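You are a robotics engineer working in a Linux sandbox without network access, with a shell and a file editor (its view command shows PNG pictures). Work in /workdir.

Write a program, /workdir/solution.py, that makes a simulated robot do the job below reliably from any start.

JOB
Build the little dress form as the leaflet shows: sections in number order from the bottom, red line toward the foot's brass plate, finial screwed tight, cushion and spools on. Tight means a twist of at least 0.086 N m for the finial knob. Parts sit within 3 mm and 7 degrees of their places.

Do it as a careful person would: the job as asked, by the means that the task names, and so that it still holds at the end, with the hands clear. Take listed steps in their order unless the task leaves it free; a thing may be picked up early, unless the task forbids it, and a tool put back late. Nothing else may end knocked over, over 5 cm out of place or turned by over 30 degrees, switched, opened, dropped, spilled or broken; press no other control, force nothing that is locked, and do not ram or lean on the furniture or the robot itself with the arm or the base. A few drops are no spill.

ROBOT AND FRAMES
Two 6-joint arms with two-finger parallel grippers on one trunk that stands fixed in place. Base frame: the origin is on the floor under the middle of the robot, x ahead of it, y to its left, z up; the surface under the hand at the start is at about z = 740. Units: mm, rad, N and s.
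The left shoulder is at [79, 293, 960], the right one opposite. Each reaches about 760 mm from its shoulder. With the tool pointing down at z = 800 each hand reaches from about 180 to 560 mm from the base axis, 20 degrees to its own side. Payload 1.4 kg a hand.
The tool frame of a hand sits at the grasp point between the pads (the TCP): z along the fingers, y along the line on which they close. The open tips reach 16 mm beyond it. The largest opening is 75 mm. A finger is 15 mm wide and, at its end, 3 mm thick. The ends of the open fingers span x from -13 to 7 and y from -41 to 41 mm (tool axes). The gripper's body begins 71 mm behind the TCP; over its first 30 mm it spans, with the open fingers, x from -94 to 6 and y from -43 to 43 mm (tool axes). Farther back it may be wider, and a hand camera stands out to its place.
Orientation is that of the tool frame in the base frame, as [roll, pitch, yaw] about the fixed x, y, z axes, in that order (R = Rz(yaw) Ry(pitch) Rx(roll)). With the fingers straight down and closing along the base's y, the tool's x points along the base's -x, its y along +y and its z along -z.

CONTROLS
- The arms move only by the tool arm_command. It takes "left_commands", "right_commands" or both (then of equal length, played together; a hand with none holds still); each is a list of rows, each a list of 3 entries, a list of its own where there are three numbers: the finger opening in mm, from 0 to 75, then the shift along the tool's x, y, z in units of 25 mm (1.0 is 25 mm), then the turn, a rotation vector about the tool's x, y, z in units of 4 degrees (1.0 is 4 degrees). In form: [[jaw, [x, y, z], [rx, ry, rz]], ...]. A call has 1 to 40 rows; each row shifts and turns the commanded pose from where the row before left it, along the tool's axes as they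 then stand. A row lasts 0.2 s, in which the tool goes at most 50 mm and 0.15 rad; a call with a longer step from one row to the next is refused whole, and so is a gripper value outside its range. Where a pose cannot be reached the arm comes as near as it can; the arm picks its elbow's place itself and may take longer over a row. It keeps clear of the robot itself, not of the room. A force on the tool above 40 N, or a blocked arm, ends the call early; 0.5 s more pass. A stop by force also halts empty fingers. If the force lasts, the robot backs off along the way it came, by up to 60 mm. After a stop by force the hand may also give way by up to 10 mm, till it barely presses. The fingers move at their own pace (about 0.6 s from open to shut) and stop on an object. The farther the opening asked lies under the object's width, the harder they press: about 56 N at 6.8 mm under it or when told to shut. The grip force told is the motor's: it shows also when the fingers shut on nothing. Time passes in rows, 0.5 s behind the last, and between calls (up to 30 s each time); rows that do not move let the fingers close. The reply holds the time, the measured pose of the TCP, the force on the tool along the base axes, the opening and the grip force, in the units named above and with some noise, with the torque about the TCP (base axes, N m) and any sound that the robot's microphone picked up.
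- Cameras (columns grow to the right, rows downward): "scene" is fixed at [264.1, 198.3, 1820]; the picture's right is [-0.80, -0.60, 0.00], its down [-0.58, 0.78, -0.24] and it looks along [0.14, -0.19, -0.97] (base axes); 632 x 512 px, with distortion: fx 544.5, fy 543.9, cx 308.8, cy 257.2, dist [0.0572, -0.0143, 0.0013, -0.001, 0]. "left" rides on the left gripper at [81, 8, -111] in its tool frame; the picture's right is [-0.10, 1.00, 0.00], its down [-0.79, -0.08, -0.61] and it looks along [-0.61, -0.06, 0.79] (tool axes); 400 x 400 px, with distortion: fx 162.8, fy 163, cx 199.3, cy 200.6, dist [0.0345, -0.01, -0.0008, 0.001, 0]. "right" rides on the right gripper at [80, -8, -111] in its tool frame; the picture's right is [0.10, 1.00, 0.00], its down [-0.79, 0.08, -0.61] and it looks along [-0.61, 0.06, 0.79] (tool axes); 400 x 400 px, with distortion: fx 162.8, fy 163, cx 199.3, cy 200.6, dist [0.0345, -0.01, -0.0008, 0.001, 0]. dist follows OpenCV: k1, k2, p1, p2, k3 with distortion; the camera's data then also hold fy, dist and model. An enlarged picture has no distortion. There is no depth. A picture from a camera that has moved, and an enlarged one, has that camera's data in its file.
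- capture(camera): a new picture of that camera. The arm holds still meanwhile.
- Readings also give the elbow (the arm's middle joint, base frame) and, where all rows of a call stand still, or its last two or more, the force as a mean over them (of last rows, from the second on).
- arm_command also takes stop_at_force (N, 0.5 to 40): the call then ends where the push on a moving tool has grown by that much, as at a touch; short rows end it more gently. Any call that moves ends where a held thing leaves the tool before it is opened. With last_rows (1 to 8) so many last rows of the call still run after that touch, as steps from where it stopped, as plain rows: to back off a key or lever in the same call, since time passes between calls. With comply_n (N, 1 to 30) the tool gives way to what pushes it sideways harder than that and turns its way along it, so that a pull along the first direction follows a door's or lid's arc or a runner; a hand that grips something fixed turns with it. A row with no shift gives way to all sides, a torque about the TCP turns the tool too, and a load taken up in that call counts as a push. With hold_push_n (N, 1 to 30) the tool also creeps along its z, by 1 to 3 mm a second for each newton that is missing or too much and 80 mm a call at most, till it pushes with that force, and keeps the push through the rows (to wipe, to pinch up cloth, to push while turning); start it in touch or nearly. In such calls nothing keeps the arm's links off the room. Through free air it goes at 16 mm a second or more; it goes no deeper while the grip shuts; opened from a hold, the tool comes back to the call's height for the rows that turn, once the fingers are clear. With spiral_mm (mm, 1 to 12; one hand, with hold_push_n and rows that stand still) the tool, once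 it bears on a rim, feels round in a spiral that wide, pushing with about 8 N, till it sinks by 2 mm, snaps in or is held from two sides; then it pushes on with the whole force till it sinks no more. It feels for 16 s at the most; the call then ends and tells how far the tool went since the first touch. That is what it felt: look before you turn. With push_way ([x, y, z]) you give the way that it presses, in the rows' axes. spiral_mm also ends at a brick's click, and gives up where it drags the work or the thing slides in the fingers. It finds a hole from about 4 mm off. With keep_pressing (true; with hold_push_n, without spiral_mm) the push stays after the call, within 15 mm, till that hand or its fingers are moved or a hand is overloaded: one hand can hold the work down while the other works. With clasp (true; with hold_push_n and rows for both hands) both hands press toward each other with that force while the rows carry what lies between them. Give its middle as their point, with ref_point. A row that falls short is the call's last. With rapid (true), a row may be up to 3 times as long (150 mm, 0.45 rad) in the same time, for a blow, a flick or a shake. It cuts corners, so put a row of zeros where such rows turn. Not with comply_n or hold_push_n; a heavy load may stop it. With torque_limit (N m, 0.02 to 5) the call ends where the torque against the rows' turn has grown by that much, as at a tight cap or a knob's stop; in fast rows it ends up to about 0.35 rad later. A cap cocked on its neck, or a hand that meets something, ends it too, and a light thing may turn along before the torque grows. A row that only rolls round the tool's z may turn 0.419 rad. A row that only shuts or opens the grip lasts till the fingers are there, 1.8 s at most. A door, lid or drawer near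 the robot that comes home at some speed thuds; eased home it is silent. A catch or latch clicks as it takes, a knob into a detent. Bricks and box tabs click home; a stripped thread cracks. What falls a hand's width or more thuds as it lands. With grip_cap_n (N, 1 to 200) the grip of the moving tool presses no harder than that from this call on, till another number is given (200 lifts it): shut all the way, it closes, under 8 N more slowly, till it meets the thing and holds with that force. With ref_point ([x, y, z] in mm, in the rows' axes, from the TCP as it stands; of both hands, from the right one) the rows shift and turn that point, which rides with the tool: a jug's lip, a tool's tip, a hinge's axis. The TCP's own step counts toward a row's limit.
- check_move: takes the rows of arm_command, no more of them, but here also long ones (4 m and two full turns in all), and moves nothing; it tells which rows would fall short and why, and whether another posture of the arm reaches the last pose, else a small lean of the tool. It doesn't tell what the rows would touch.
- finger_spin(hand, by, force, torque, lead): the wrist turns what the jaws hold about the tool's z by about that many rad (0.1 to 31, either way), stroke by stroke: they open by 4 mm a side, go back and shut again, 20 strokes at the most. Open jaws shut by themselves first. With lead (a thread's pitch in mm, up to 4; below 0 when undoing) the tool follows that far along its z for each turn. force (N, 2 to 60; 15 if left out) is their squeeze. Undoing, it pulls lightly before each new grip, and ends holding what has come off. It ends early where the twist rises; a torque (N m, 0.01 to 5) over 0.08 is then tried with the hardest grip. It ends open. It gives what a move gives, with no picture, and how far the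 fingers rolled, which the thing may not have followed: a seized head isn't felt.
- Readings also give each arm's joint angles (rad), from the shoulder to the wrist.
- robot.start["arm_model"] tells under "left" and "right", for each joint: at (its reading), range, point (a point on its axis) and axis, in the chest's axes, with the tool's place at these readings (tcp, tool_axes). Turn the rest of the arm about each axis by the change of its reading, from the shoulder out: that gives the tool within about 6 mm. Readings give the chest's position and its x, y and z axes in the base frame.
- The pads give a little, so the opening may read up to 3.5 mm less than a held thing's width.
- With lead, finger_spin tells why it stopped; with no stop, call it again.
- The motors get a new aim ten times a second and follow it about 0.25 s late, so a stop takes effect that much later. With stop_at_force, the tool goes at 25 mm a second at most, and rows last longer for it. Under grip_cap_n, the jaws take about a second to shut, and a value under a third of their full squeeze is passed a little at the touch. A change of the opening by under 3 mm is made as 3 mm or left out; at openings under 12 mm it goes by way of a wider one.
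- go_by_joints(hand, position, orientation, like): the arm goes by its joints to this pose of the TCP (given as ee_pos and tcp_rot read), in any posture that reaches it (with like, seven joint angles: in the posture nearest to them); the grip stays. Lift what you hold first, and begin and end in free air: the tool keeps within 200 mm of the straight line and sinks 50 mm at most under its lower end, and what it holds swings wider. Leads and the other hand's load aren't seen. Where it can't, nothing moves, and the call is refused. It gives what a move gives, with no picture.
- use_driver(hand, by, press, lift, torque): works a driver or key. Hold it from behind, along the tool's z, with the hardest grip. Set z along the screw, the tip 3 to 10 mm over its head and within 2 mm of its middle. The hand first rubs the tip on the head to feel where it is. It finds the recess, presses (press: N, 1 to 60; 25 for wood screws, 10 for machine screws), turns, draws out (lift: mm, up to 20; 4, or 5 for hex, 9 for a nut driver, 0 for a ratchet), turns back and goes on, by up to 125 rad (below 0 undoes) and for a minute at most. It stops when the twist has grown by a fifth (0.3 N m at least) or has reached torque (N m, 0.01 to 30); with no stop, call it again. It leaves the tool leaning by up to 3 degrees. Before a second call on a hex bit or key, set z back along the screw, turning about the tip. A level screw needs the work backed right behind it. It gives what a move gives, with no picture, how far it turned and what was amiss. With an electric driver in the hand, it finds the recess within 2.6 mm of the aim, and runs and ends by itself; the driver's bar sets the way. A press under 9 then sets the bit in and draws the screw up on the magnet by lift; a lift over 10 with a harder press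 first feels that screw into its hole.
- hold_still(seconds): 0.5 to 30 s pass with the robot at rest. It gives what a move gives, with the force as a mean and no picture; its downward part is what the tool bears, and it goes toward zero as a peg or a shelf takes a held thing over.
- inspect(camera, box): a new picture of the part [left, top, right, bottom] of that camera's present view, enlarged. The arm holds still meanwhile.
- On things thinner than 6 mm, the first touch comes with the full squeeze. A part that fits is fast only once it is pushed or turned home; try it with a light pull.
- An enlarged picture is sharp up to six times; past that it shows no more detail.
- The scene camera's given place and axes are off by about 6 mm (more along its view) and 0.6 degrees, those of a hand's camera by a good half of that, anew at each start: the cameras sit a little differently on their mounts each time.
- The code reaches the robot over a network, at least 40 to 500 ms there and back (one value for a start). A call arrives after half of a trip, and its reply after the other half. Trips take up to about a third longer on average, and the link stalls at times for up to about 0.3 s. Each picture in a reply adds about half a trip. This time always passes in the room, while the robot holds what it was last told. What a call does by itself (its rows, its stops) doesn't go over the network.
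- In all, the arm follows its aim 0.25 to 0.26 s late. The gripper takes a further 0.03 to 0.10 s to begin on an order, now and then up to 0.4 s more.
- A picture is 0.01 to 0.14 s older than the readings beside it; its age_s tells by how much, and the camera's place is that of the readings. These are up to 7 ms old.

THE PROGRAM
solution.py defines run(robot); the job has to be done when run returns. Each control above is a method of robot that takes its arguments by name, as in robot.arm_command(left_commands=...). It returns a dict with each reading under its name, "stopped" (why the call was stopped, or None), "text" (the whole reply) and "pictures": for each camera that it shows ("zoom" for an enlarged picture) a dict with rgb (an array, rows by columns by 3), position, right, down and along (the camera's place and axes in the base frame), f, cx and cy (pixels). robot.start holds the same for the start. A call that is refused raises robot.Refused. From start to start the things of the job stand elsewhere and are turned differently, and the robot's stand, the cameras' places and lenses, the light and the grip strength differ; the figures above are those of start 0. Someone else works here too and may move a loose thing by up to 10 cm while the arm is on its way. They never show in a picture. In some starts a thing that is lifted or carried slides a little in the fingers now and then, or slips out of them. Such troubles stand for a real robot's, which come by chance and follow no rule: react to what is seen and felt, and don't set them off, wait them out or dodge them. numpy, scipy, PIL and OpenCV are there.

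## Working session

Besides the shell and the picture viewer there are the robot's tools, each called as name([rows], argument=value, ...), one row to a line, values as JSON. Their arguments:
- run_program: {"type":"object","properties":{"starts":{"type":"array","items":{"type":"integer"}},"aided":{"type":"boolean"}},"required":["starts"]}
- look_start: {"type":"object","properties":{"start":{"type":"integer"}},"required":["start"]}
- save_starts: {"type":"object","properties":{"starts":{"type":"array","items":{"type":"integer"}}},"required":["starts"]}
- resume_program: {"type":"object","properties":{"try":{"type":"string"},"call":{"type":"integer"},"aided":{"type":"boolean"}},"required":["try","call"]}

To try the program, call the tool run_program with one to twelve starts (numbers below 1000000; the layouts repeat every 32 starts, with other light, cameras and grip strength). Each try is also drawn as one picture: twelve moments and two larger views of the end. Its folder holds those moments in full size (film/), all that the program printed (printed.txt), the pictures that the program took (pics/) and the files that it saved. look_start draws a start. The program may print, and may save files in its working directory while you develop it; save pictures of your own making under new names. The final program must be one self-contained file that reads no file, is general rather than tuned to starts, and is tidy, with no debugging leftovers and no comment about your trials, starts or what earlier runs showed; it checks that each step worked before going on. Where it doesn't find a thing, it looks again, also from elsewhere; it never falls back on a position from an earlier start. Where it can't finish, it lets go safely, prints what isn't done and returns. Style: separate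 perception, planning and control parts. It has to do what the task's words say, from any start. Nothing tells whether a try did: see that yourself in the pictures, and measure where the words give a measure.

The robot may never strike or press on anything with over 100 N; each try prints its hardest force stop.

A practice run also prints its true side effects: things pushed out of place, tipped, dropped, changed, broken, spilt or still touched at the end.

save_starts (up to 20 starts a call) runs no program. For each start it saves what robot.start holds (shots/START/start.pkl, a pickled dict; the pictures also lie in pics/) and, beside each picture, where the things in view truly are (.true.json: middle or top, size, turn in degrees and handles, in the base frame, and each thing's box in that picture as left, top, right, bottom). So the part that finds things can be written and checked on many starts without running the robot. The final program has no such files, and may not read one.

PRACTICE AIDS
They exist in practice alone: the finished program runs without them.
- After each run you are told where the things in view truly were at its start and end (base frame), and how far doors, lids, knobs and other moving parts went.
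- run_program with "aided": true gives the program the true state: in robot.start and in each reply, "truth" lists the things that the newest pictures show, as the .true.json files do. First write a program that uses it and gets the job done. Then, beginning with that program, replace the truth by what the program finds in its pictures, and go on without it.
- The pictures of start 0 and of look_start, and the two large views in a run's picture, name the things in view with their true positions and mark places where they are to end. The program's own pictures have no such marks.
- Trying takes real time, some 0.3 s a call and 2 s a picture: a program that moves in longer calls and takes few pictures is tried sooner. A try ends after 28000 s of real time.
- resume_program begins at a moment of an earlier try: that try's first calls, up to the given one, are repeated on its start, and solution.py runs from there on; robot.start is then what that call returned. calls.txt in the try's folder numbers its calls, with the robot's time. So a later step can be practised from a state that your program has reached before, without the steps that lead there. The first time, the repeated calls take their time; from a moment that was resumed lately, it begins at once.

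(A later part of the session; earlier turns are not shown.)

run_program(starts=[55,87,57,49,58,33,36,38,40,43,45,47], aided=true)

```text
start 55: the program ran to its end; ended at 1695 s after 980 calls; force stops 0; side effects: none; picture: runs/042_start55/film.png
truly, at the start (base frame, mm): iron foot middle [417.0, 99.0, 763.0], turned -42.0 degrees; pin cushion ring middle [599.0, 105.0, 750.0], turned -46.0 degrees; turned pole middle [399.0, 386.0, 786.0], turned -143.0 degrees; hem board middle [226.0, 7.0, 753.0], turned 40.0 degrees; hem section middle [592.0, -30.0, 754.0], turned -45.0 degrees; hip section middle [234.0, 156.0, 754.0], turned 70.0 degrees; seat section middle [388.0, -104.0, 754.0], turned 142.0 degrees; belly section middle [614.0, 304.0, 754.0], turned 133.0 degrees; waist section middle [297.0, -351.0, 754.0], turned 153.0 degrees; rib section middle [285.0, 268.0, 754.0], turned 96.0 degrees; bust section middle [395.0, -364.0, 754.0], turned 92.0 degrees; shoulder section middle [380.0, 287.0, 763.0], turned 128.0 degrees; neck piece middle [372.0, -232.0, 749.0], turned 60.0 degrees; short thread spool middle [534.0, -334.0, 756.0], turned 66.0 degrees; short thread spool middle [594.0, -379.0, 756.0], turned -104.0 degrees; finial knob middle [601.0, -230.0, 754.0], turned 113.0 degrees
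truly, at the end (base frame, mm): iron foot middle [349.0, -4.0, 763.0], turned -90.0 degrees; pin cushion ring middle [350.0, -3.0, 762.0], turned -118.0 degrees; turned pole middle [350.0, -3.0, 800.0], turned 90.0 degrees; hem board middle [351.0, -3.0, 847.0], turned -90.0 degrees; hem section middle [352.0, -3.0, 866.0], turned -90.0 degrees; hip section middle [352.0, -3.0, 887.0], turned -91.0 degrees; seat section middle [352.0, -3.0, 908.0], turned -91.0 degrees; belly section middle [351.0, -2.0, 929.0], turned -91.0 degrees; waist section middle [349.0, -2.0, 950.0], turned -91.0 degrees; rib section middle [345.0, -2.0, 971.0], turned -91.0 degrees; bust section middle [346.0, -3.0, 992.0], turned -90.0 degrees; shoulder section middle [349.0, -3.0, 1022.0], turned -90.0 degrees; neck piece middle [350.0, -3.0, 1028.0], turned 36.0 degrees; short thread spool middle [350.0, 58.0, 768.0], turned 128.0 degrees; short thread spool middle [349.0, -66.0, 768.0], turned -59.0 degrees; finial knob middle [350.0, -3.0, 1051.0], turned 170.0 degrees
Setback: stopped in row 7 (right hand): the held thing left the tool; the commanded pose is now the measured one
The dress form is built and its finial is tight.

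start 87: the program ran to its end; ended at 1716 s after 968 calls; force stops 0; side effects: none; picture: runs/042_start87/film.png
truly, at the start (base frame, mm): iron foot middle [417.0, 99.0, 763.0], turned -42.0 degrees; pin cushion ring middle [599.0, 105.0, 750.0], turned -46.0 degrees; turned pole middle [399.0, 386.0, 786.0], turned -143.0 degrees; hem board middle [226.0, 7.0, 753.0], turned 40.0 degrees; hem section middle [592.0, -30.0, 754.0], turned -45.0 degrees; hip section middle [234.0, 156.0, 754.0], turned 70.0 degrees; seat section middle [388.0, -104.0, 754.0], turned 142.0 degrees; belly section middle [614.0, 304.0, 754.0], turned 133.0 degrees; waist section middle [297.0, -351.0, 754.0], turned 153.0 degrees; rib section middle [285.0, 268.0, 754.0], turned 96.0 degrees; bust section middle [395.0, -364.0, 754.0], turned 92.0 degrees; shoulder section middle [380.0, 287.0, 763.0], turned 128.0 degrees; neck piece middle [372.0, -232.0, 749.0], turned 60.0 degrees; short thread spool middle [534.0, -334.0, 756.0], turned 66.0 degrees; short thread spool middle [594.0, -379.0, 756.0], turned -104.0 degrees; finial knob middle [601.0, -230.0, 754.0], turned 113.0 degrees
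truly, at the end (base frame, mm): iron foot middle [348.0, -2.0, 763.0], turned -90.0 degrees; pin cushion ring middle [348.0, -3.0, 762.0], turned -111.0 degrees; turned pole middle [349.0, -2.0, 800.0], turned 90.0 degrees; hem board middle [350.0, -2.0, 847.0], turned -90.0 degrees; hem section middle [351.0, -1.0, 866.0], turned -90.0 degrees; hip section middle [352.0, -1.0, 887.0], turned -90.0 degrees; seat section middle [351.0, -1.0, 908.0], turned -90.0 degrees; belly section middle [350.0, -1.0, 929.0], turned -90.0 degrees; waist section middle [348.0, -1.0, 950.0], turned -91.0 degrees; rib section middle [345.0, -1.0, 971.0], turned -91.0 degrees; bust section middle [345.0, -1.0, 992.0], turned -91.0 degrees; shoulder section middle [348.0, -2.0, 1022.0], turned -90.0 degrees; neck piece middle [349.0, -2.0, 1028.0], turned 30.0 degrees; short thread spool middle [349.0, 60.0, 768.0], turned 131.0 degrees; short thread spool middle [348.0, -65.0, 768.0], turned -59.0 degrees; finial knob middle [349.0, -2.0, 1051.0], turned 169.0 degrees
The dress form is built and its finial is tight.

start 57: the program ran to its end; ended at 1704 s after 980 calls; force stops 0; side effects: none; picture: runs/042_start57/film.png
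truly, at the start (base frame, mm): iron foot middle [547.0, -136.0, 763.0], turned -89.0 degrees; pin cushion ring middle [525.0, 82.0, 750.0], turned 22.0 degrees; turned pole middle [593.0, -12.0, 786.0], turned 119.0 degrees; hem board middle [392.0, -119.0, 753.0], turned 133.0 degrees; hem section middle [535.0, -449.0, 755.0], turned 174.0 degrees; hip section middle [381.0, -5.0, 754.0], turned 86.0 degrees; seat section middle [308.0, -260.0, 754.0], turned -93.0 degrees; belly section middle [488.0, 268.0, 754.0], turned -17.0 degrees; waist section middle [724.0, -514.0, 754.0], turned -38.0 degrees; rib section middle [365.0, 152.0, 754.0], turned -18.0 degrees; bust section middle [702.0, -148.0, 754.0], turned 23.0 degrees; shoulder section middle [687.0, -15.0, 763.0], turned 120.0 degrees; neck piece middle [515.0, -274.0, 749.0], turned 111.0 degrees; short thread spool middle [570.0, -257.0, 756.0], turned 165.0 degrees; short thread spool middle [689.0, -301.0, 756.0], turned 36.0 degrees; finial knob middle [393.0, -313.0, 754.0], turned 158.0 degrees
truly, at the end (base frame, mm): iron foot middle [340.0, -4.0, 763.0], turned -90.0 degrees; pin cushion ring middle [339.0, -3.0, 762.0], turned -18.0 degrees; turned pole middle [340.0, -4.0, 800.0], turned 180.0 degrees; hem board middle [341.0, -4.0, 847.0], turned -91.0 degrees; hem section middle [342.0, -3.0, 866.0], turned -91.0 degrees; hip section middle [342.0, -3.0, 887.0], turned -91.0 degrees; seat section middle [342.0, -3.0, 908.0], turned -91.0 degrees; belly section middle [341.0, -3.0, 929.0], turned -91.0 degrees; waist section middle [339.0, -3.0, 950.0], turned -90.0 degrees; rib section middle [335.0, -4.0, 971.0], turned -91.0 degrees; bust section middle [335.0, -4.0, 992.0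], turned -91.0 degrees; shoulder section middle [339.0, -4.0, 1022.0], turned -91.0 degrees; neck piece middle [341.0, -4.0, 1028.0], turned -172.0 degrees; short thread spool middle [341.0, 58.0, 768.0], turned -132.0 degrees; short thread spool middle [339.0, -66.0, 768.0], turned 51.0 degrees; finial knob middle [340.0, -4.0, 1051.0], turned -110.0 degrees
The dress form is built and its finial is tight.

start 49: the program ran to its end; ended at 1880 s after 1029 calls; force stops 0; side effects: none; picture: runs/042_start49/film.png
truly, at the start (base frame, mm): iron foot middle [465.0, 196.0, 763.0], turned -100.0 degrees; pin cushion ring middle [424.0, 378.0, 750.0], turned 77.0 degrees; turned pole middle [354.0, 187.0, 786.0], turned -118.0 degrees; hem board middle [263.0, 529.0, 753.0], turned 119.0 degrees; hem section middle [609.0, 59.0, 754.0], turned -107.0 degrees; hip section middle [279.0, 370.0, 754.0], turned 125.0 degrees; seat section middle [378.0, -49.0, 754.0], turned 19.0 degrees; belly section middle [591.0, 369.0, 754.0], turned 143.0 degrees; waist section middle [361.0, -164.0, 754.0], turned 90.0 degrees; rib section middle [412.0, 483.0, 754.0], turned -44.0 degrees; bust section middle [645.0, -104.0, 754.0], turned -27.0 degrees; shoulder section middle [265.0, 185.0, 763.0], turned -88.0 degrees; neck piece middle [605.0, 187.0, 749.0], turned -8.0 degrees; short thread spool middle [462.0, 63.0, 756.0], turned -108.0 degrees; short thread spool middle [641.0, -271.0, 756.0], turned -54.0 degrees; finial knob middle [274.0, -112.0, 754.0], turned -25.0 degrees
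truly, at the end (base frame, mm): iron foot middle [346.0, 6.0, 763.0], turned -89.0 degrees; pin cushion ring middle [346.0, 7.0, 762.0], turned -29.0 degrees; turned pole middle [347.0, 6.0, 800.0], turned -179.0 degrees; hem board middle [348.0, 6.0, 847.0], turned -88.0 degrees; hem section middle [349.0, 6.0, 866.0], turned -87.0 degrees; hip section middle [349.0, 6.0, 887.0], turned -88.0 degrees; seat section middle [348.0, 6.0, 908.0], turned -88.0 degrees; belly section middle [347.0, 5.0, 929.0], turned -88.0 degrees; waist section middle [346.0, 5.0, 950.0], turned -88.0 degrees; rib section middle [342.0, 5.0, 971.0], turned -89.0 degrees; bust section middle [343.0, 5.0, 992.0], turned -89.0 degrees; shoulder section middle [346.0, 6.0, 1022.0], turned -90.0 degrees; neck piece middle [347.0, 5.0, 1028.0], turned -42.0 degrees; short thread spool middle [346.0, 68.0, 768.0], turned -112.0 degrees; short thread spool middle [348.0, -56.0, 768.0], turned -11.0 degrees; finial knob middle [347.0, 6.0, 1051.0], turned 15.0 degrees
Setback: a pose is out of reach
Setback: stopped in row 8 (right hand): the held thing left the tool; the commanded pose is now the measured one
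Setback: the neck isn't in the hand as it should be
The dress form is built and its finial is tight.

start 58: the program ran to its end; ended at 1880 s after 1092 calls; force stops 0; side effects: none; picture: runs/042_start58/film.png
truly, at the start (base frame, mm): iron foot middle [557.0, -107.0, 763.0], turned -96.0 degrees; pin cushion ring middle [674.0, 44.0, 750.0], turned 167.0 degrees; turned pole middle [743.0, 70.0, 786.0], turned -180.0 degrees; hem board middle [389.0, -125.0, 753.0], turned 6.0 degrees; hem section middle [546.0, -273.0, 754.0], turned 135.0 degrees; hip section middle [423.0, -12.0, 754.0], turned -101.0 degrees; seat section middle [395.0, -219.0, 754.0], turned -178.0 degrees; belly section middle [493.0, 205.0, 754.0], turned -3.0 degrees; waist section middle [579.0, -537.0, 754.0], turned 97.0 degrees; rib section middle [355.0, 214.0, 754.0], turned 43.0 degrees; bust section middle [688.0, -204.0, 754.0], turned 69.0 degrees; shoulder section middle [523.0, 72.0, 763.0], turned 121.0 degrees; neck piece middle [505.0, -460.0, 749.0], turned -29.0 degrees; short thread spool middle [565.0, -361.0, 756.0], turned 16.0 degrees; short thread spool middle [340.0, -427.0, 756.0], turned -178.0 degrees; finial knob middle [397.0, -424.0, 754.0], turned 49.0 degrees
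truly, at the end (base frame, mm): iron foot middle [374.0, -2.0, 763.0], turned -90.0 degrees; pin cushion ring middle [374.0, -1.0, 762.0], turned 105.0 degrees; turned pole middle [374.0, -2.0, 800.0], turned 90.0 degrees; hem board middle [375.0, -2.0, 847.0], turned -90.0 degrees; hem section middle [376.0, -2.0, 866.0], turned -90.0 degrees; hip section middle [377.0, -2.0, 887.0], turned -90.0 degrees; seat section middle [377.0, -1.0, 908.0], turned -90.0 degrees; belly section middle [375.0, -1.0, 929.0], turned -90.0 degrees; waist section middle [374.0, -1.0, 950.0], turned -90.0 degrees; rib section middle [370.0, -1.0, 971.0], turned -91.0 degrees; bust section middle [370.0, -1.0, 992.0], turned -90.0 degrees; shoulder section middle [374.0, -2.0, 1022.0], turned -90.0 degrees; neck piece middle [375.0, -2.0, 1028.0], turned 71.0 degrees; short thread spool middle [375.0, 60.0, 768.0], turned 108.0 degrees; short thread spool middle [374.0, -65.0, 768.0], turned -101.0 degrees; finial knob middle [375.0, -2.0, 1051.0], turned 134.0 degrees
Setback: stopped in row 5 (right hand): the held thing left the tool; the commanded pose is now the measured one
Setback: stopped in row 10 (right hand): the arm was blocked; the commanded pose is now the measured one
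Setback: stopped in row 12 (right hand): the arm was blocked; the commanded pose is now the measured one
The dress form is built and its finial is tight.

start 33: the program ran to its end; ended at 1750 s after 940 calls; force stops 0; side effects: none; picture: runs/042_start33/film.png
truly, at the start (base frame, mm): iron foot middle [609.0, -149.0, 763.0], turned -173.0 degrees; pin cushion ring middle [666.0, 395.0, 750.0], turned -152.0 degrees; turned pole middle [309.0, 117.0, 786.0], turned 61.0 degrees; hem board middle [391.0, 45.0, 753.0], turned 49.0 degrees; hem section middle [485.0, -311.0, 754.0], turned -156.0 degrees; hip section middle [384.0, 262.0, 754.0], turned 8.0 degrees; seat section middle [308.0, -133.0, 754.0], turned 125.0 degrees; belly section middle [589.0, 114.0, 754.0], turned -83.0 degrees; waist section middle [305.0, -264.0, 754.0], turned 180.0 degrees; rib section middle [365.0, 391.0, 754.0], turned 29.0 degrees; bust section middle [427.0, -146.0, 754.0], turned -118.0 degrees; shoulder section middle [551.0, 8.0, 763.0], turned -107.0 degrees; neck piece middle [580.0, 242.0, 749.0], turned 171.0 degrees; short thread spool middle [718.0, -345.0, 756.0], turned -53.0 degrees; short thread spool middle [351.0, -348.0, 756.0], turned -46.0 degrees; finial knob middle [397.0, -51.0, 754.0], turned 73.0 degrees
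truly, at the end (base frame, mm): iron foot middle [342.0, -2.0, 763.0], turned -90.0 degrees; pin cushion ring middle [343.0, -3.0, 762.0], turned 123.0 degrees; turned pole middle [343.0, -2.0, 800.0], turned 0.0 degrees; hem board middle [344.0, -3.0, 847.0], turned -89.0 degrees; hem section middle [345.0, -3.0, 866.0], turned -89.0 degrees; hip section middle [345.0, -3.0, 887.0], turned -89.0 degrees; seat section middle [344.0, -3.0, 908.0], turned -90.0 degrees; belly section middle [343.0, -4.0, 929.0], turned -89.0 degrees; waist section middle [341.0, -3.0, 950.0], turned -90.0 degrees; rib section middle [337.0, -3.0, 971.0], turned -90.0 degrees; bust section middle [337.0, -3.0, 992.0], turned -90.0 degrees; shoulder section middle [341.0, -2.0, 1022.0], turned -90.0 degrees; neck piece middle [341.0, -2.0, 1028.0], turned 52.0 degrees; short thread spool middle [343.0, 60.0, 768.0], turned 8.0 degrees; short thread spool middle [343.0, -65.0, 768.0], turned 31.0 degrees; finial knob middle [342.0, -2.0, 1051.0], turned 71.0 degrees
The dress form is built and its finial is tight.

start 36: the program ran to its end; ended at 1802 s after 945 calls; force stops 0; side effects: none; picture: runs/042_start36/film.png
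truly, at the start (base frame, mm): iron foot middle [496.0, -53.0, 763.0], turned -90.0 degrees; pin cushion ring middle [607.0, 116.0, 750.0], turned 28.0 degrees; turned pole middle [281.0, 185.0, 786.0], turned 132.0 degrees; hem board middle [360.0, -90.0, 753.0], turned 150.0 degrees; hem section middle [318.0, -449.0, 754.0], turned -45.0 degrees; hip section middle [272.0, 112.0, 754.0], turned -10.0 degrees; seat section middle [341.0, -322.0, 755.0], turned 10.0 degrees; belly section middle [426.0, 251.0, 754.0], turned -43.0 degrees; waist section middle [263.0, -53.0, 754.0], turned -100.0 degrees; rib section middle [311.0, 263.0, 754.0], turned -80.0 degrees; bust section middle [451.0, -262.0, 754.0], turned -125.0 degrees; shoulder section middle [497.0, 105.0, 763.0], turned -40.0 degrees; neck piece middle [631.0, -250.0, 749.0], turned 51.0 degrees; short thread spool middle [438.0, -373.0, 756.0], turned -44.0 degrees; short thread spool middle [569.0, -437.0, 756.0], turned 176.0 degrees; finial knob middle [330.0, -237.0, 754.0], turned -110.0 degrees
truly, at the end (base frame, mm): iron foot middle [343.0, -1.0, 763.0], turned -90.0 degrees; pin cushion ring middle [344.0, 1.0, 762.0], turned -40.0 degrees; turned pole middle [344.0, -1.0, 800.0], turned 90.0 degrees; hem board middle [345.0, -1.0, 847.0], turned -89.0 degrees; hem section middle [345.0, -1.0, 866.0], turned -89.0 degrees; hip section middle [345.0, -1.0, 887.0], turned -89.0 degrees; seat section middle [345.0, -1.0, 908.0], turned -89.0 degrees; belly section middle [343.0, -1.0, 929.0], turned -90.0 degrees; waist section middle [342.0, -1.0, 950.0], turned -90.0 degrees; rib section middle [338.0, -1.0, 971.0], turned -90.0 degrees; bust section middle [338.0, -1.0, 992.0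], turned -90.0 degrees; shoulder section middle [342.0, -1.0, 1022.0], turned -90.0 degrees; neck piece middle [343.0, -1.0, 1028.0], turned 82.0 degrees; short thread spool middle [343.0, 62.0, 768.0], turned 16.0 degrees; short thread spool middle [343.0, -63.0, 768.0], turned -119.0 degrees; finial knob middle [343.0, -1.0, 1051.0], turned -73.0 degrees
The dress form is built and its finial is tight.

start 38: the program ran to its end; ended at 1728 s after 921 calls; force stops 0; side effects: none; picture: runs/042_start38/film.png
truly, at the start (base frame, mm): iron foot middle [484.0, 47.0, 763.0], turned -82.0 degrees; pin cushion ring middle [456.0, 192.0, 750.0], turned -105.0 degrees; turned pole middle [487.0, 324.0, 786.0], turned -176.0 degrees; hem board middle [357.0, -8.0, 753.0], turned -111.0 degrees; hem section middle [560.0, -379.0, 754.0], turned -111.0 degrees; hip section middle [321.0, 162.0, 754.0], turned -115.0 degrees; seat section middle [369.0, -105.0, 754.0], turned 174.0 degrees; belly section middle [393.0, 452.0, 754.0], turned -155.0 degrees; waist section middle [407.0, -291.0, 755.0], turned -44.0 degrees; rib section middle [325.0, 305.0, 754.0], turned -131.0 degrees; bust section middle [497.0, -110.0, 754.0], turned -75.0 degrees; shoulder section middle [622.0, 129.0, 763.0], turned -110.0 degrees; neck piece middle [463.0, -195.0, 749.0], turned -109.0 degrees; short thread spool middle [609.0, 34.0, 756.0], turned -61.0 degrees; short thread spool middle [677.0, -73.0, 756.0], turned 60.0 degrees; finial knob middle [647.0, -196.0, 754.0], turned -114.0 degrees
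truly, at the end (base frame, mm): iron foot middle [340.0, -8.0, 763.0], turned -91.0 degrees; pin cushion ring middle [341.0, -8.0, 762.0], turned -172.0 degrees; turned pole middle [341.0, -8.0, 800.0], turned 88.0 degrees; hem board middle [342.0, -8.0, 847.0], turned -92.0 degrees; hem section middle [343.0, -8.0, 866.0], turned -91.0 degrees; hip section middle [343.0, -8.0, 887.0], turned -91.0 degrees; seat section middle [343.0, -7.0, 908.0], turned -91.0 degrees; belly section middle [342.0, -7.0, 929.0], turned -91.0 degrees; waist section middle [340.0, -7.0, 950.0], turned -91.0 degrees; rib section middle [337.0, -7.0, 971.0], turned -91.0 degrees; bust section middle [337.0, -7.0, 992.0], turned -91.0 degrees; shoulder section middle [341.0, -7.0, 1022.0], turned -91.0 degrees; neck piece middle [342.0, -7.0, 1028.0], turned -62.0 degrees; short thread spool middle [342.0, 55.0, 768.0], turned -78.0 degrees; short thread spool middle [339.0, -71.0, 768.0], turned 149.0 degrees; finial knob middle [342.0, -7.0, 1051.0], turned -60.0 degrees
The dress form is built and its finial is tight.

start 40: the program ran to its end; ended at 2008 s after 995 calls; force stops 0; side effects: none; picture: runs/042_start40/film.png
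truly, at the start (base frame, mm): iron foot middle [517.0, -151.0, 763.0], turned 156.0 degrees; pin cushion ring middle [320.0, 30.0, 750.0], turned 74.0 degrees; turned pole middle [443.0, 152.0, 786.0], turned -176.0 degrees; hem board middle [328.0, -79.0, 753.0], turned 42.0 degrees; hem section middle [574.0, -488.0, 754.0], turned 82.0 degrees; hip section middle [276.0, 153.0, 754.0], turned -143.0 degrees; seat section middle [300.0, -200.0, 754.0], turned -60.0 degrees; belly section middle [455.0, 276.0, 754.0], turned 37.0 degrees; waist section middle [346.0, -363.0, 755.0], turned -103.0 degrees; rib section middle [648.0, 193.0, 754.0], turned 157.0 degrees; bust section middle [515.0, -354.0, 754.0], turned 149.0 degrees; shoulder section middle [449.0, 31.0, 763.0], turned -135.0 degrees; neck piece middle [545.0, -16.0, 749.0], turned -146.0 degrees; short thread spool middle [249.0, -452.0, 756.0], turned -173.0 degrees; short thread spool middle [489.0, -457.0, 756.0], turned 76.0 degrees; finial knob middle [645.0, -382.0, 754.0], turned -177.0 degrees
truly, at the end (base frame, mm): iron foot middle [348.0, 7.0, 763.0], turned -90.0 degrees; pin cushion ring middle [348.0, 5.0, 762.0], turned 136.0 degrees; turned pole middle [348.0, 7.0, 800.0], turned 90.0 degrees; hem board middle [349.0, 7.0, 847.0], turned -90.0 degrees; hem section middle [350.0, 7.0, 866.0], turned -91.0 degrees; hip section middle [350.0, 8.0, 887.0], turned -91.0 degrees; seat section middle [350.0, 7.0, 908.0], turned -91.0 degrees; belly section middle [348.0, 8.0, 929.0], turned -90.0 degrees; waist section middle [347.0, 8.0, 950.0], turned -90.0 degrees; rib section middle [343.0, 7.0, 971.0], turned -90.0 degrees; bust section middle [343.0, 7.0, 992.0], turned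 -90.0 degrees; shoulder section middle [347.0, 7.0, 1022.0], turned -90.0 degrees; neck piece middle [348.0, 7.0, 1028.0], turned -126.0 degrees; short thread spool middle [348.0, 70.0, 768.0], turned -22.0 degrees; short thread spool middle [347.0, -56.0, 768.0], turned 166.0 degrees; finial knob middle [348.0, 7.0, 1051.0], turned -158.0 degrees
The dress form is built and its finial is tight.

start 43: the program ran to its end; ended at 2149 s after 980 calls; force stops 0; side effects: none; picture: runs/042_start43/film.png
truly, at the start (base frame, mm): iron foot middle [556.0, -71.0, 763.0], turned -179.0 degrees; pin cushion ring middle [595.0, 123.0, 750.0], turned 93.0 degrees; turned pole middle [681.0, 29.0, 786.0], turned 15.0 degrees; hem board middle [498.0, -233.0, 753.0], turned -3.0 degrees; hem section middle [668.0, -385.0, 755.0], turned 175.0 degrees; hip section middle [320.0, 108.0, 754.0], turned -168.0 degrees; seat section middle [383.0, -252.0, 755.0], turned -162.0 degrees; belly section middle [420.0, 206.0, 754.0], turned -1.0 degrees; waist section middle [395.0, -435.0, 754.0], turned -116.0 degrees; rib section middle [306.0, 233.0, 754.0], turned 79.0 degrees; bust section middle [556.0, -333.0, 754.0], turned -3.0 degrees; shoulder section middle [460.0, 105.0, 763.0], turned -103.0 degrees; neck piece middle [396.0, -35.0, 749.0], turned -152.0 degrees; short thread spool middle [393.0, -101.0, 756.0], turned 65.0 degrees; short thread spool middle [665.0, -202.0, 756.0], turned 91.0 degrees; finial knob middle [585.0, 31.0, 754.0], turned 19.0 degrees
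truly, at the end (base frame, mm): iron foot middle [350.0, 8.0, 763.0], turned -90.0 degrees; pin cushion ring middle [350.0, 9.0, 762.0], turned 67.0 degrees; turned pole middle [350.0, 8.0, 800.0], turned 90.0 degrees; hem board middle [352.0, 9.0, 847.0], turned -90.0 degrees; hem section middle [353.0, 9.0, 866.0], turned -90.0 degrees; hip section middle [353.0, 9.0, 887.0], turned -90.0 degrees; seat section middle [353.0, 9.0, 908.0], turned -90.0 degrees; belly section middle [351.0, 9.0, 929.0], turned -90.0 degrees; waist section middle [350.0, 10.0, 950.0], turned -90.0 degrees; rib section middle [346.0, 9.0, 971.0], turned -89.0 degrees; bust section middle [346.0, 9.0, 992.0], turned -89.0 degrees; shoulder section middle [349.0, 9.0, 1022.0], turned -90.0 degrees; neck piece middle [351.0, 9.0, 1028.0], turned -120.0 degrees; short thread spool middle [350.0, 70.0, 768.0], turned 46.0 degrees; short thread spool middle [350.0, -54.0, 768.0], turned 98.0 degrees; finial knob middle [350.0, 9.0, 1051.0], turned 30.0 degrees
The dress form is built and its finial is tight.

start 45: the program ran to its end; ended at 1780 s after 1006 calls; force stops 0; side effects: none; picture: runs/042_start45/film.png
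truly, at the start (base frame, mm): iron foot middle [524.0, 93.0, 763.0], turned -80.0 degrees; pin cushion ring middle [654.0, 275.0, 750.0], turned -40.0 degrees; turned pole middle [554.0, 300.0, 786.0], turned 107.0 degrees; hem board middle [365.0, 89.0, 753.0], turned -114.0 degrees; hem section middle [647.0, -125.0, 755.0], turned 150.0 degrees; hip section middle [351.0, 229.0, 754.0], turned 42.0 degrees; seat section middle [448.0, -153.0, 754.0], turned 96.0 degrees; belly section middle [612.0, 503.0, 754.0], turned 174.0 degrees; waist section middle [438.0, -276.0, 754.0], turned -107.0 degrees; rib section middle [464.0, 255.0, 754.0], turned 158.0 degrees; bust section middle [710.0, 30.0, 754.0], turned 66.0 degrees; shoulder section middle [667.0, 135.0, 763.0], turned -168.0 degrees; neck piece middle [418.0, -39.0, 749.0], turned 97.0 degrees; short thread spool middle [354.0, -167.0, 756.0], turned 132.0 degrees; short thread spool middle [635.0, 20.0, 756.0], turned 80.0 degrees; finial knob middle [612.0, -228.0, 754.0], turned 167.0 degrees
truly, at the end (base frame, mm): iron foot middle [346.0, 7.0, 763.0], turned -90.0 degrees; pin cushion ring middle [346.0, 8.0, 762.0], turned -133.0 degrees; turned pole middle [346.0, 7.0, 800.0], turned 0.0 degrees; hem board middle [347.0, 8.0, 847.0], turned -90.0 degrees; hem section middle [348.0, 8.0, 866.0], turned -90.0 degrees; hip section middle [349.0, 8.0, 887.0], turned -90.0 degrees; seat section middle [348.0, 8.0, 908.0], turned -90.0 degrees; belly section middle [347.0, 8.0, 929.0], turned -90.0 degrees; waist section middle [345.0, 8.0, 950.0], turned -90.0 degrees; rib section middle [342.0, 8.0, 971.0], turned -90.0 degrees; bust section middle [341.0, 7.0, 992.0], turned -90.0 degrees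; shoulder section middle [345.0, 7.0, 1022.0], turned -90.0 degrees; neck piece middle [346.0, 7.0, 1028.0], turned 110.0 degrees; short thread spool middle [347.0, 68.0, 768.0], turned 163.0 degrees; short thread spool middle [346.0, -56.0, 768.0], turned 46.0 degrees; finial knob middle [346.0, 7.0, 1051.0], turned -141.0 degrees
The dress form is built and its finial is tight.

start 47: the program ran to its end; ended at 1807 s after 949 calls; force stops 0; side effects: none; picture: runs/042_start47/film.png
truly, at the start (base frame, mm): iron foot middle [531.0, -8.0, 763.0], turned 169.0 degrees; pin cushion ring middle [519.0, 282.0, 750.0], turned -47.0 degrees; turned pole middle [496.0, -118.0, 786.0], turned -129.0 degrees; hem board middle [352.0, -89.0, 753.0], turned -67.0 degrees; hem section middle [407.0, -309.0, 754.0], turned -142.0 degrees; hip section middle [279.0, 38.0, 754.0], turned 41.0 degrees; seat section middle [413.0, -501.0, 755.0], turned -33.0 degrees; belly section middle [462.0, 170.0, 754.0], turned 28.0 degrees; waist section middle [302.0, -313.0, 754.0], turned -175.0 degrees; rib section middle [381.0, 294.0, 754.0], turned 124.0 degrees; bust section middle [487.0, -199.0, 754.0], turned -161.0 degrees; shoulder section middle [613.0, -147.0, 763.0], turned 4.0 degrees; neck piece middle [662.0, -234.0, 749.0], turned -97.0 degrees; short thread spool middle [352.0, -210.0, 756.0], turned 73.0 degrees; short thread spool middle [611.0, -376.0, 756.0], turned 33.0 degrees; finial knob middle [601.0, -580.0, 754.0], turned 39.0 degrees
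truly, at the end (base frame, mm): iron foot middle [357.0, 10.0, 763.0], turned -89.0 degrees; pin cushion ring middle [357.0, 11.0, 762.0], turned -116.0 degrees; turned pole middle [358.0, 10.0, 800.0], turned -90.0 degrees; hem board middle [359.0, 10.0, 847.0], turned -88.0 degrees; hem section middle [360.0, 10.0, 866.0], turned -89.0 degrees; hip section middle [360.0, 10.0, 887.0], turned -89.0 degrees; seat section middle [359.0, 11.0, 908.0], turned -89.0 degrees; belly section middle [358.0, 10.0, 929.0], turned -89.0 degrees; waist section middle [356.0, 10.0, 950.0], turned -89.0 degrees; rib section middle [353.0, 10.0, 971.0], turned -89.0 degrees; bust section middle [353.0, 10.0, 992.0], turned -89.0 degrees; shoulder section middle [356.0, 10.0, 1022.0], turned -89.0 degrees; neck piece middle [358.0, 10.0, 1028.0], turned -76.0 degrees; short thread spool middle [358.0, 72.0, 768.0], turned 91.0 degrees; short thread spool middle [358.0, -53.0, 768.0], turned 94.0 degrees; finial knob middle [357.0, 10.0, 1051.0], turned 137.0 degrees
Setback: the section 3 isn't where it was
Setback: the neck isn't in the hand as it should be
Setback: the neck isn't in the hand as it should be
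The dress form is built and its finial is tight.
```

```bash
cd /workdir && cat tmp/ctx.py && python3 tmp/ctx.py 042/58 blocked 14 3 | cut -c1-200 | head -40; python3 tmp/ctx.py 042/58 blocked 10 3 3 | cut -c1-200 | head -30
```

```text
import sys,re,glob
# ctx.py run/start pattern before after [nth...]
f=glob.glob('/workdir/runs/'+sys.argv[1].replace('/','_start'))[0]+'/log.txt'; L=[l.rstrip() for l in open(f) if 'TRUTH' not in l]
hits=[i for i,l in enumerate(L) if re.search(sys.argv[2],l)]
for n in map(int,sys.argv[5:] or [0]):
    i=hits[n]
    for l in L[max(0,i-int(sys.argv[3])):i+int(sys.argv[4])+1]: print(re.sub(r' +',' ',l)[:170])
    print('--')
[c205 p96 t271] down [-2.3 0.8 -0.7] [-0.4 0.1 3.4]
[c208 p97 t274] measure section 2 q=0.94 n=378 px=0.29 True 5.38 chi=7
[c208 p97 t274] ===== place_foot foot
[c208 p97 t274] plan foot fit right 1.19 0.38 0.00
[c211 p98 t279] measure foot q=0.58 n=203 px=0.51 True 4.34 chi=3
[c212 p99 t279] measure section 1 q=0.82 n=126 px=1.10 True 1.12 chi=2
[c212 p99 t279] measure pole q=0.73 n=39 px=1.98 True 1.25 chi=2
[c212 p99 t279] measure cushion q=0.65 n=33 px=1.73 True 0.76 chi=3
[c213 p99 t284] settle [-0.4 -1.7 -1.1]
[c215 p100 t286] measure foot q=0.43 n=148 px=0.51 True 2.02 chi=7
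[c215 p100 t286] at [ 0.2 -1.1 -2.9]
[c216 p100 t287] again glide [ 2.1 -0.3 1.9]
[c217 p100 t288] again glide [-2.1 -0.7 -0.6]
[c218 p100 t289] gripped foot gap 19.90 width 20.00 force [0. 0.7 0.2] moved [-1.6 -0.2 -0. ]
[c222 p100 t296] STOPPED arm_command stopped in row 10 (right hand): the arm was blocked; the commanded pose is now the measured one
[c222 p100 t296] SETBACK stopped in row 10 (right hand): the arm was blocked; the commanded pose is now the measured one
[c224 p100 t301] STOPPED arm_command stopped in row 12 (right hand): the arm was blocked; the commanded pose is now the measured one
[c224 p100 t301] SETBACK stopped in row 12 (right hand): the arm was blocked; the commanded pose is now the measured one
--
[c212 p99 t279] measure cushion q=0.65 n=33 px=1.73 True 0.76 chi=3
[c213 p99 t284] settle [-0.4 -1.7 -1.1]
[c215 p100 t286] measure foot q=0.43 n=148 px=0.51 True 2.02 chi=7
[c215 p100 t286] at [ 0.2 -1.1 -2.9]
[c216 p100 t287] again glide [ 2.1 -0.3 1.9]
[c217 p100 t288] again glide [-2.1 -0.7 -0.6]
[c218 p100 t289] gripped foot gap 19.90 width 20.00 force [0. 0.7 0.2] moved [-1.6 -0.2 -0. ]
[c222 p100 t296] STOPPED arm_command stopped in row 10 (right hand): the arm was blocked; the commanded pose is now the measured one
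[c222 p100 t296] SETBACK stopped in row 10 (right hand): the arm was blocked; the commanded pose is now the measured one
[c224 p100 t301] STOPPED arm_command stopped in row 12 (right hand): the arm was blocked; the commanded pose is now the measured one
[c224 p100 t301] SETBACK stopped in row 12 (right hand): the arm was blocked; the commanded pose is now the measured one
[c227 p101 t305] measure section 1 q=0.82 n=117 px=1.24 True 2.18 chi=33
[c227 p101 t305] measure section 7 q=0.00 n=0 px=1.94 False 1.14 chi=33
[c227 p101 t305] measure pole q=0.62 n=25 px=2.13 True 1.58 chi=15
--
```

```bash
cd /workdir && for s in 55 87 57 49 58 33 36 38 40 43 45 47; do echo -n "$s: "; grep -c centring runs/042_start$s/log.txt | tr '\n' ' '; grep centring runs/042_start$s/log.txt | sed 's/.*centring//' | tr '\n' '|' | cut -c1-170; echo; done; grep -h LOADED runs/042_*/log.txt | grep True | awk '{print $5,$6,$7}' | tr '\n' ';'
```

```text
55: 2  [-1.5 -0.3] [1.  0.5] | [ 0.3 -0.2] [-0.8  0.4] |

87: 3  [-2.6 -0.6] [1.6 0.8] | [-1.  -0.9] [0. 1.] | [0.1 0.3] [-1.  -0.1] |

57: 1  [0.5 0.2] [-1.3 -0.3] |

49: 1  [-0.4  0.2] [0.5 0.2] |

58: 1  [-0.5  0.1] [-0.3 -0.2] |

33: 3  [-1.1  1.3] [-0.1 -1. ] | [-0.7  1. ] [-0.4 -0.8] | [ 0.1 -0.1] [-1.3  0.4] |

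36: 3  [0.2 1.1] [-0.6 -0.3] | [0.7 0.6] [-1.1  0.2] | [0.4 0.6] [-0.8  0.2] |

38: 3  [-0.9  1.4] [ 0.3 -1. ] | [-1.2  0.9] [ 0.7 -0.5] | [-0.3 -0.2] [-0.3  0.6] |

40: 2  [-0.6  1.1] [ 0.2 -1.2] | [-0.4 -0. ] [ 0.1 -0.1] |

43: 2  [-0.9  0.8] [-0.1 -0.9] | [-0.6  0.4] [-0.4 -0.4] |

45: 2  [-1.3 -1. ] [-0.   1.1] | [0.3 0.6] [-1.7 -0.4] |

47: 4  [-1.2 -0.5] [0.2 0. ] | [-0.2 -0.9] [-0.8  0.4] | [-0.7  0.6] [-0.4 -1.1] | [ 0.2 -0.3] [-1.2 -0.2] |

31.21 0.23 0.04;29.10 0.17 0.04;29.03 0.19 0.04;31.29 0.21 0.04;28.75 0.20 0.04;29.13 0.17 0.04;31.02 0.22 0.04;30.61 0.20 0.04;28.99 0.18 0.04;29.30 0.20 0.04;30.69 0.21 0.03;30.75 0.20 0.04;
```

```bash
cd /workdir && grep -v TRUTH runs/042_start58/log.txt | awk -F'[][ ]' '{c=substr($2,2)+0; if (c>=222 && c<=290) print}' | sed 's/  */ /g' | grep -v "measure \(section\|pole\|cush\|hem\|neck\|fin\|blue\|yell\|shou\)" | cut -c1-170 | head -60; grep -n "plan foot" runs/04[12]_start*/log.txt | cut -c1-100 | head -60
```

```text
[c222 p100 t296] STOPPED arm_command stopped in row 10 (right hand): the arm was blocked; the commanded pose is now the measured one 
[c222 p100 t296] SETBACK stopped in row 10 (right hand): the arm was blocked; the commanded pose is now the measured one 
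[c224 p100 t301] STOPPED arm_command stopped in row 12 (right hand): the arm was blocked; the commanded pose is now the measured one 
[c224 p100 t301] SETBACK stopped in row 12 (right hand): the arm was blocked; the commanded pose is now the measured one 
[c228 p102 t305] measure foot q=0.55 n=188 px=0.51 True 11.22 chi=0
[c232 p104 t313] measure foot q=0.48 n=162 px=0.51 True 5.07 chi=0
[c233 p104 t318] settle [-7.6 5.2 -1.6] 
[c234 p104 t323] settle [-4. 3.9 -0.3] 
[c235 p104 t327] settle [-2.5 2.7 -0.5] 
[c237 p104 t330] down [-1. 3.3 -0.1] [-1.5 1.2 -6.5] 
[c241 p105 t335] measure foot q=0.61 n=215 px=0.50 True 5.90 chi=3
[c241 p105 t335] ===== place_foot foot 
[c241 p105 t335] plan foot fit right 2.06 0.10 0.00 
[c244 p106 t338] measure foot q=0.74 n=253 px=0.49 True 4.29 chi=1
[c246 p107 t343] settle [-0.1 -1.7 0.6] 
[c248 p108 t345] measure foot q=0.65 n=215 px=0.49 True 2.03 chi=4
[c248 p108 t345] at [-1. -1.3 -2.4] 
[c249 p108 t346] again glide [ 1.1 -0.6 0.6] 
[c250 p108 t347] gripped foot gap 19.90 width 20.00 force [0. 0.8 1.5] moved [ 0.3 -0.5 0.7] 
[c254 p108 t353] hoist 11.50 [-4.2 6.2 4.4] [ 1.9 -1.1 -11. ] 
[c255 p109 t353] measure foot q=0.66 n=218 px=0.49 True 7.10 chi=0
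[c255 p109 t353] lifted foot gap 19.90 force [ 1.9 -1.1 -11. ] moved [ 0. 0.6 0.1 0.4 0.1 -0. ] 
[c259 p111 t362] measure foot q=0.62 n=203 px=0.49 True 5.07 chi=31
[c260 p111 t367] settle [-4.7 -6.9 0.1] 
[c261 p111 t372] settle [-4.2 -3.4 -0.9] 
[c262 p111 t376] settle [-2. -2.3 -0.4] 
[c265 p111 t380] down [-2. -2. -0.7] [-1.4 -0.2 -5.5] 
[c269 p112 t384] measure foot q=0.71 n=241 px=0.49 True 5.46 chi=2
[c269 p112 t384] ===== make_handy yellow spool 
[c269 p112 t384] plan yellow spool fit right 2.06 0.38 0.00 
[c269 p112 t384] ===== make_handy section 6 
[c269 p112 t384] plan section 6 fit left 3.05 0.48 0.00 
[c269 p112 t384] ===== make_handy section 3 
[c269 p112 t384] plan section 3 fit right 2.93 0.38 0.00 
[c269 p112 t384] ===== make_handy finial 
[c269 p112 t384] plan finial fit right 3.71 0.58 0.00 
[c269 p112 t384] ===== make_handy section 2 
[c269 p112 t384] plan section 2 fit right 2.83 0.38 0.00 
[c269 p112 t384] ===== make_handy hem board 
[c269 p112 t384] plan hem board fit left 1.60 0.38 0.00 
[c269 p112 t384] ===== make_handy section 4 
[c269 p112 t384] plan section 4 fit left 3.01 0.38 0.00 
[c269 p112 t384] ===== make_handy neck 
[c269 p112 t384] plan neck fit right 4.42 0.68 0.00 
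[c269 p112 t384] ===== make_handy shoulder 
[c269 p112 t384] plan shoulder fit None inf None None 
[c269 p112 t384] plan shoulder lift left 4.60 0.38 0.00 
[c269 p112 t384] plan shoulder slide None inf None None 
[c276 p114 t412] settle [-1.6 0.9 1. ] 
[c278 p115 t413] at [-1.1 0.9 -4.4] 
[c279 p115 t414] again glide [ 1. -1.3 0.2] 
[c280 p115 t416] gripped shoulder gap 4.90 width 5.80 force [-0.4 0.5 1.3] moved [ 1.5 -1.1 1.2] 
[c282 p116 t417] lifted shoulder gap 4.90 force [ 1.9 -0.6 -1.4] moved [-0.3 -1.3 0.8 -0.1 0. 0.4] 
[c287 p118 t430] settle [0.7 1.2 0.3] 
[c288 p118 t432] down [-1.8 0.1 -0.7] [ 0.7 -0.2 4. ] 
runs/041_start16/log.txt:327:[c199 p111 t238] plan foot fit left 4.91 0.10 0.00 
runs/041_start17/log.txt:217:[c154 p66 t278] plan foot fit left 1.58 0.38 0.00 
runs/041_start18/log.txt:239:[c149 p75 t206] plan foot fit right 1.26 0.38 0.00 
runs/041_start19/log.txt:279:[c222 p96 t346] plan foot fit right 1.24 0.38 0.00 
runs/041_start20/log.txt:240:[c144 p70 t204] plan foot fit left 1.26 0.38 0.00 
runs/041_start21/log.txt:384:[c233 p124 t384] plan foot fit right 1.11 0.38 0.00 
runs/041_start22/log.txt:275:[c196 p91 t251] plan foot fit right 1.23 0.38 0.00 
runs/041_start23/log.txt:685:[c396 p205 t473] plan foot fit left 1.16 0.38 0.00 
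runs/041_start24/log.txt:244:[c146 p72 t168] plan foot fit right 1.19 0.38 0.00 
runs/041_start25/log.txt:269:[c174 p86 t210] plan foot fit right 1.24 0.38 0.00 
runs/041_start26/log.txt:279:[c195 p94 t241] plan foot fit right 1.18 0.38 0.00 
runs/041_start26/log.txt:313:[c220 p101 t279] plan foot fit right 1.46 0.38 0.00 
runs/041_start27/log.txt:251:[c157 p77 t247] plan foot fit right 1.25 0.38 0.00 
runs/042_start33/log.txt:296:[c207 p88 t312] plan foot fit right 1.38 0.48 0.00 
runs/042_start36/log.txt:265:[c197 p94 t294] plan foot fit right 1.26 0.38 0.00 
runs/042_start38/log.txt:246:[c161 p74 t233] plan foot fit left 1.25 0.38 0.00 
runs/042_start40/log.txt:285:[c201 p94 t327] plan foot fit right 1.20 0.38 0.00 
runs/042_start43/log.txt:300:[c199 p94 t358] plan foot fit right 1.21 0.38 0.00 
runs/042_start45/log.txt:261:[c168 p75 t226] plan foot fit left 1.29 0.38 0.00 
runs/042_start47/log.txt:271:[c177 p90 t255] plan foot fit right 1.36 0.48 0.00 
runs/042_start49/log.txt:224:[c153 p65 t216] plan foot fit left 1.54 0.38 0.00 
runs/042_start55/log.txt:257:[c171 p84 t218] plan foot fit left 1.10 0.38 0.00 
runs/042_start57/log.txt:279:[c177 p88 t225] plan foot fit right 1.25 0.38 0.00 
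runs/042_start58/log.txt:306:[c208 p97 t274] plan foot fit right 1.19 0.38 0.00 
runs/042_start58/log.txt:338:[c241 p105 t335] plan foot fit right 2.06 0.10 0.00 
runs/042_start87/log.txt:267:[c177 p89 t231] plan foot fit left 1.10 0.38 0.00 
```

```bash
cd /workdir && python3 tmp/ctx.py 042/47 "neck isn't" 12 6 0 1 | cut -c1-170; python3 tmp/ctx.py 042/49 "out of reach" 8 3 0 | cut -c1-170;  python3 tmp/ctx.py 042/49 "neck isn't" 12 3 0 | cut -c1-170
```

```text
[c604 p241 t1178] ===== add neck
[c604 p241 t1178] plan neck fit right 4.17 0.76 0.01
[c607 p242 t1186] measure neck q=0.91 n=292 px=0.16 True 2.58 chi=0
[c609 p243 t1192] settle [-0.6 0.5 1.1]
[c611 p244 t1193] measure neck q=0.64 n=189 px=0.16 True 1.52 chi=2
[c611 p244 t1193] at [ 0.9 1.2 -1. ]
[c612 p244 t1196] gripped neck gap 27.60 width 29.09 force [-1. -0.4 0.2] moved [-1.3 1.7 -2.5]
[c614 p245 t1198] measure neck q=0.66 n=181 px=0.16 True 2.82 chi=1
[c614 p245 t1198] lifted neck gap 27.60 force [-0.5 -0.7 -0.9] moved [-0.7 0.2 -1.4 1. 0.4 0. ]
[c617 p246 t1206] measure neck q=0.42 n=105 px=0.16 False 2.04 chi=1
[c617 p246 t1206] measure neck q=0.39 n=100 px=0.16 False 5.99 chi=1
[c617 p246 t1206] measure neck q=0.51 n=152 px=0.16 False 13.95 chi=1
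[c617 p246 t1206] SETBACK the neck isn't in the hand as it should be
[c622 p248 t1212] measure neck q=0.40 n=101 px=0.16 False 4.01 chi=1
[c622 p248 t1212] measure neck q=0.53 n=142 px=0.16 False 11.96 chi=1
[c622 p248 t1212] measure neck q=0.48 n=146 px=0.16 False 27.90 chi=1
[c626 p249 t1225] settle [-0. 1.9 -0.4]
[c629 p249 t1229] down [-5.7 -0.2 -0.4] [-3.4 0. 6.9]
[c632 p250 t1234] measure neck q=0.91 n=287 px=0.16 True 3.67 chi=0
--
[c632 p250 t1234] ===== add neck
[c632 p250 t1234] plan neck fit right 4.04 0.76 0.01
[c635 p251 t1242] measure neck q=0.91 n=291 px=0.16 True 2.54 chi=0
[c637 p252 t1248] settle [-1.9 2.7 -2. ]
[c638 p252 t1252] settle [ 2.4 -3.2 2.2]
[c640 p253 t1253] measure neck q=0.86 n=249 px=0.16 True 1.51 chi=1
[c640 p253 t1253] at [-0.8 -0. -2.1]
[c641 p253 t1255] again glide [-0.8 0.7 -0.5]
[c642 p253 t1258] gripped neck gap 28.30 width 29.65 force [-0.7 -0.1 0.5] moved [-0.9 1. 0.8]
[c644 p254 t1260] measure neck q=0.44 n=116 px=0.16 False 2.82 chi=1
[c644 p254 t1260] measure neck q=0.50 n=129 px=0.16 False 6.30 chi=1
[c644 p254 t1260] measure neck q=0.51 n=130 px=0.16 False 14.09 chi=1
[c644 p254 t1260] SETBACK the neck isn't in the hand as it should be
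[c648 p256 t1263] measure neck q=0.64 n=170 px=0.16 True 4.46 chi=1
[c652 p258 t1268] measure neck q=0.70 n=181 px=0.16 True 2.04 chi=0
[c653 p258 t1273] settle [-0.1 0. -0.7]
[c654 p258 t1275] down [-2.2 -1.3 -0.2] [0.1 0.5 0.1]
[c657 p259 t1279] measure neck q=0.90 n=284 px=0.16 True 3.62 chi=0
[c657 p259 t1279] ===== add neck
--
[c583 p208 t1097] measure section 7 q=0.93 n=365 px=0.27 True 3.02 chi=1
[c585 p209 t1103] settle [ 1.3 -1.3 2.6]
[c587 p210 t1104] measure section 7 q=0.95 n=368 px=0.24 True 1.58 chi=0
[c587 p210 t1104] at [-1.4 -1.5 -3.8]
[c588 p210 t1106] again glide [-0.5 -1.5 0.5]
[c589 p210 t1108] gripped section 7 gap 56.80 width 56.50 force [ 0. -0.2 2.2] moved [ 0.2 -0.1 1.9]
[c591 p211 t1110] measure section 7 q=0.95 n=380 px=0.24 True 4.07 chi=6
[c591 p211 t1110] lifted section 7 gap 54.80 force [ 0.6 0.2 -2.2] moved [-0.3 0.3 0. 5.1 -0.1 -0.1]
[c591 p211 t1110] SETBACK a pose is out of reach
[c594 p212 t1113] measure neck q=0.59 n=10 px=3.09 False 1.91 chi=6
[c595 p213 t1113] measure section 7 q=0.97 n=386 px=0.24 True 5.76 chi=0
[c599 p215 t1119] measure section 7 q=0.98 n=392 px=0.24 True 2.91 chi=0
--
[c684 p243 t1274] left [ 0. 0.1 -0. -0.2 -0.1 0.1]
[c684 p243 t1274] ===== add neck
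[c684 p243 t1274] plan neck fit left 4.42 0.68 0.01
[c689 p244 t1287] measure neck q=0.95 n=303 px=0.17 True 2.58 chi=1
[c691 p245 t1293] settle [1. 1.5 1. ]
[c693 p246 t1294] measure neck q=0.90 n=270 px=0.16 True 1.51 chi=1
[c693 p246 t1294] at [-1. 0.7 -3.9]
[c694 p246 t1296] again glide [-0.6 -1.2 -0.4]
[c695 p246 t1298] gripped neck gap 29.20 width 29.49 force [ 0.2 -0.3 0.4] moved [-0.1 -0. 0.1]
[c697 p247 t1300] measure neck q=0.45 n=119 px=0.16 False 2.82 chi=1
[c697 p247 t1300] measure neck q=0.50 n=139 px=0.16 False 6.30 chi=1
[c697 p247 t1300] measure neck q=0.47 n=128 px=0.16 False 14.09 chi=1
[c697 p247 t1300] SETBACK the neck isn't in the hand as it should be
[c701 p249 t1303] measure neck q=0.72 n=200 px=0.16 True 4.46 chi=0
[c705 p251 t1307] measure neck q=0.57 n=159 px=0.16 True 2.05 chi=0
[c706 p251 t1313] settle [-0.1 -0.6 -0.7]
--
```

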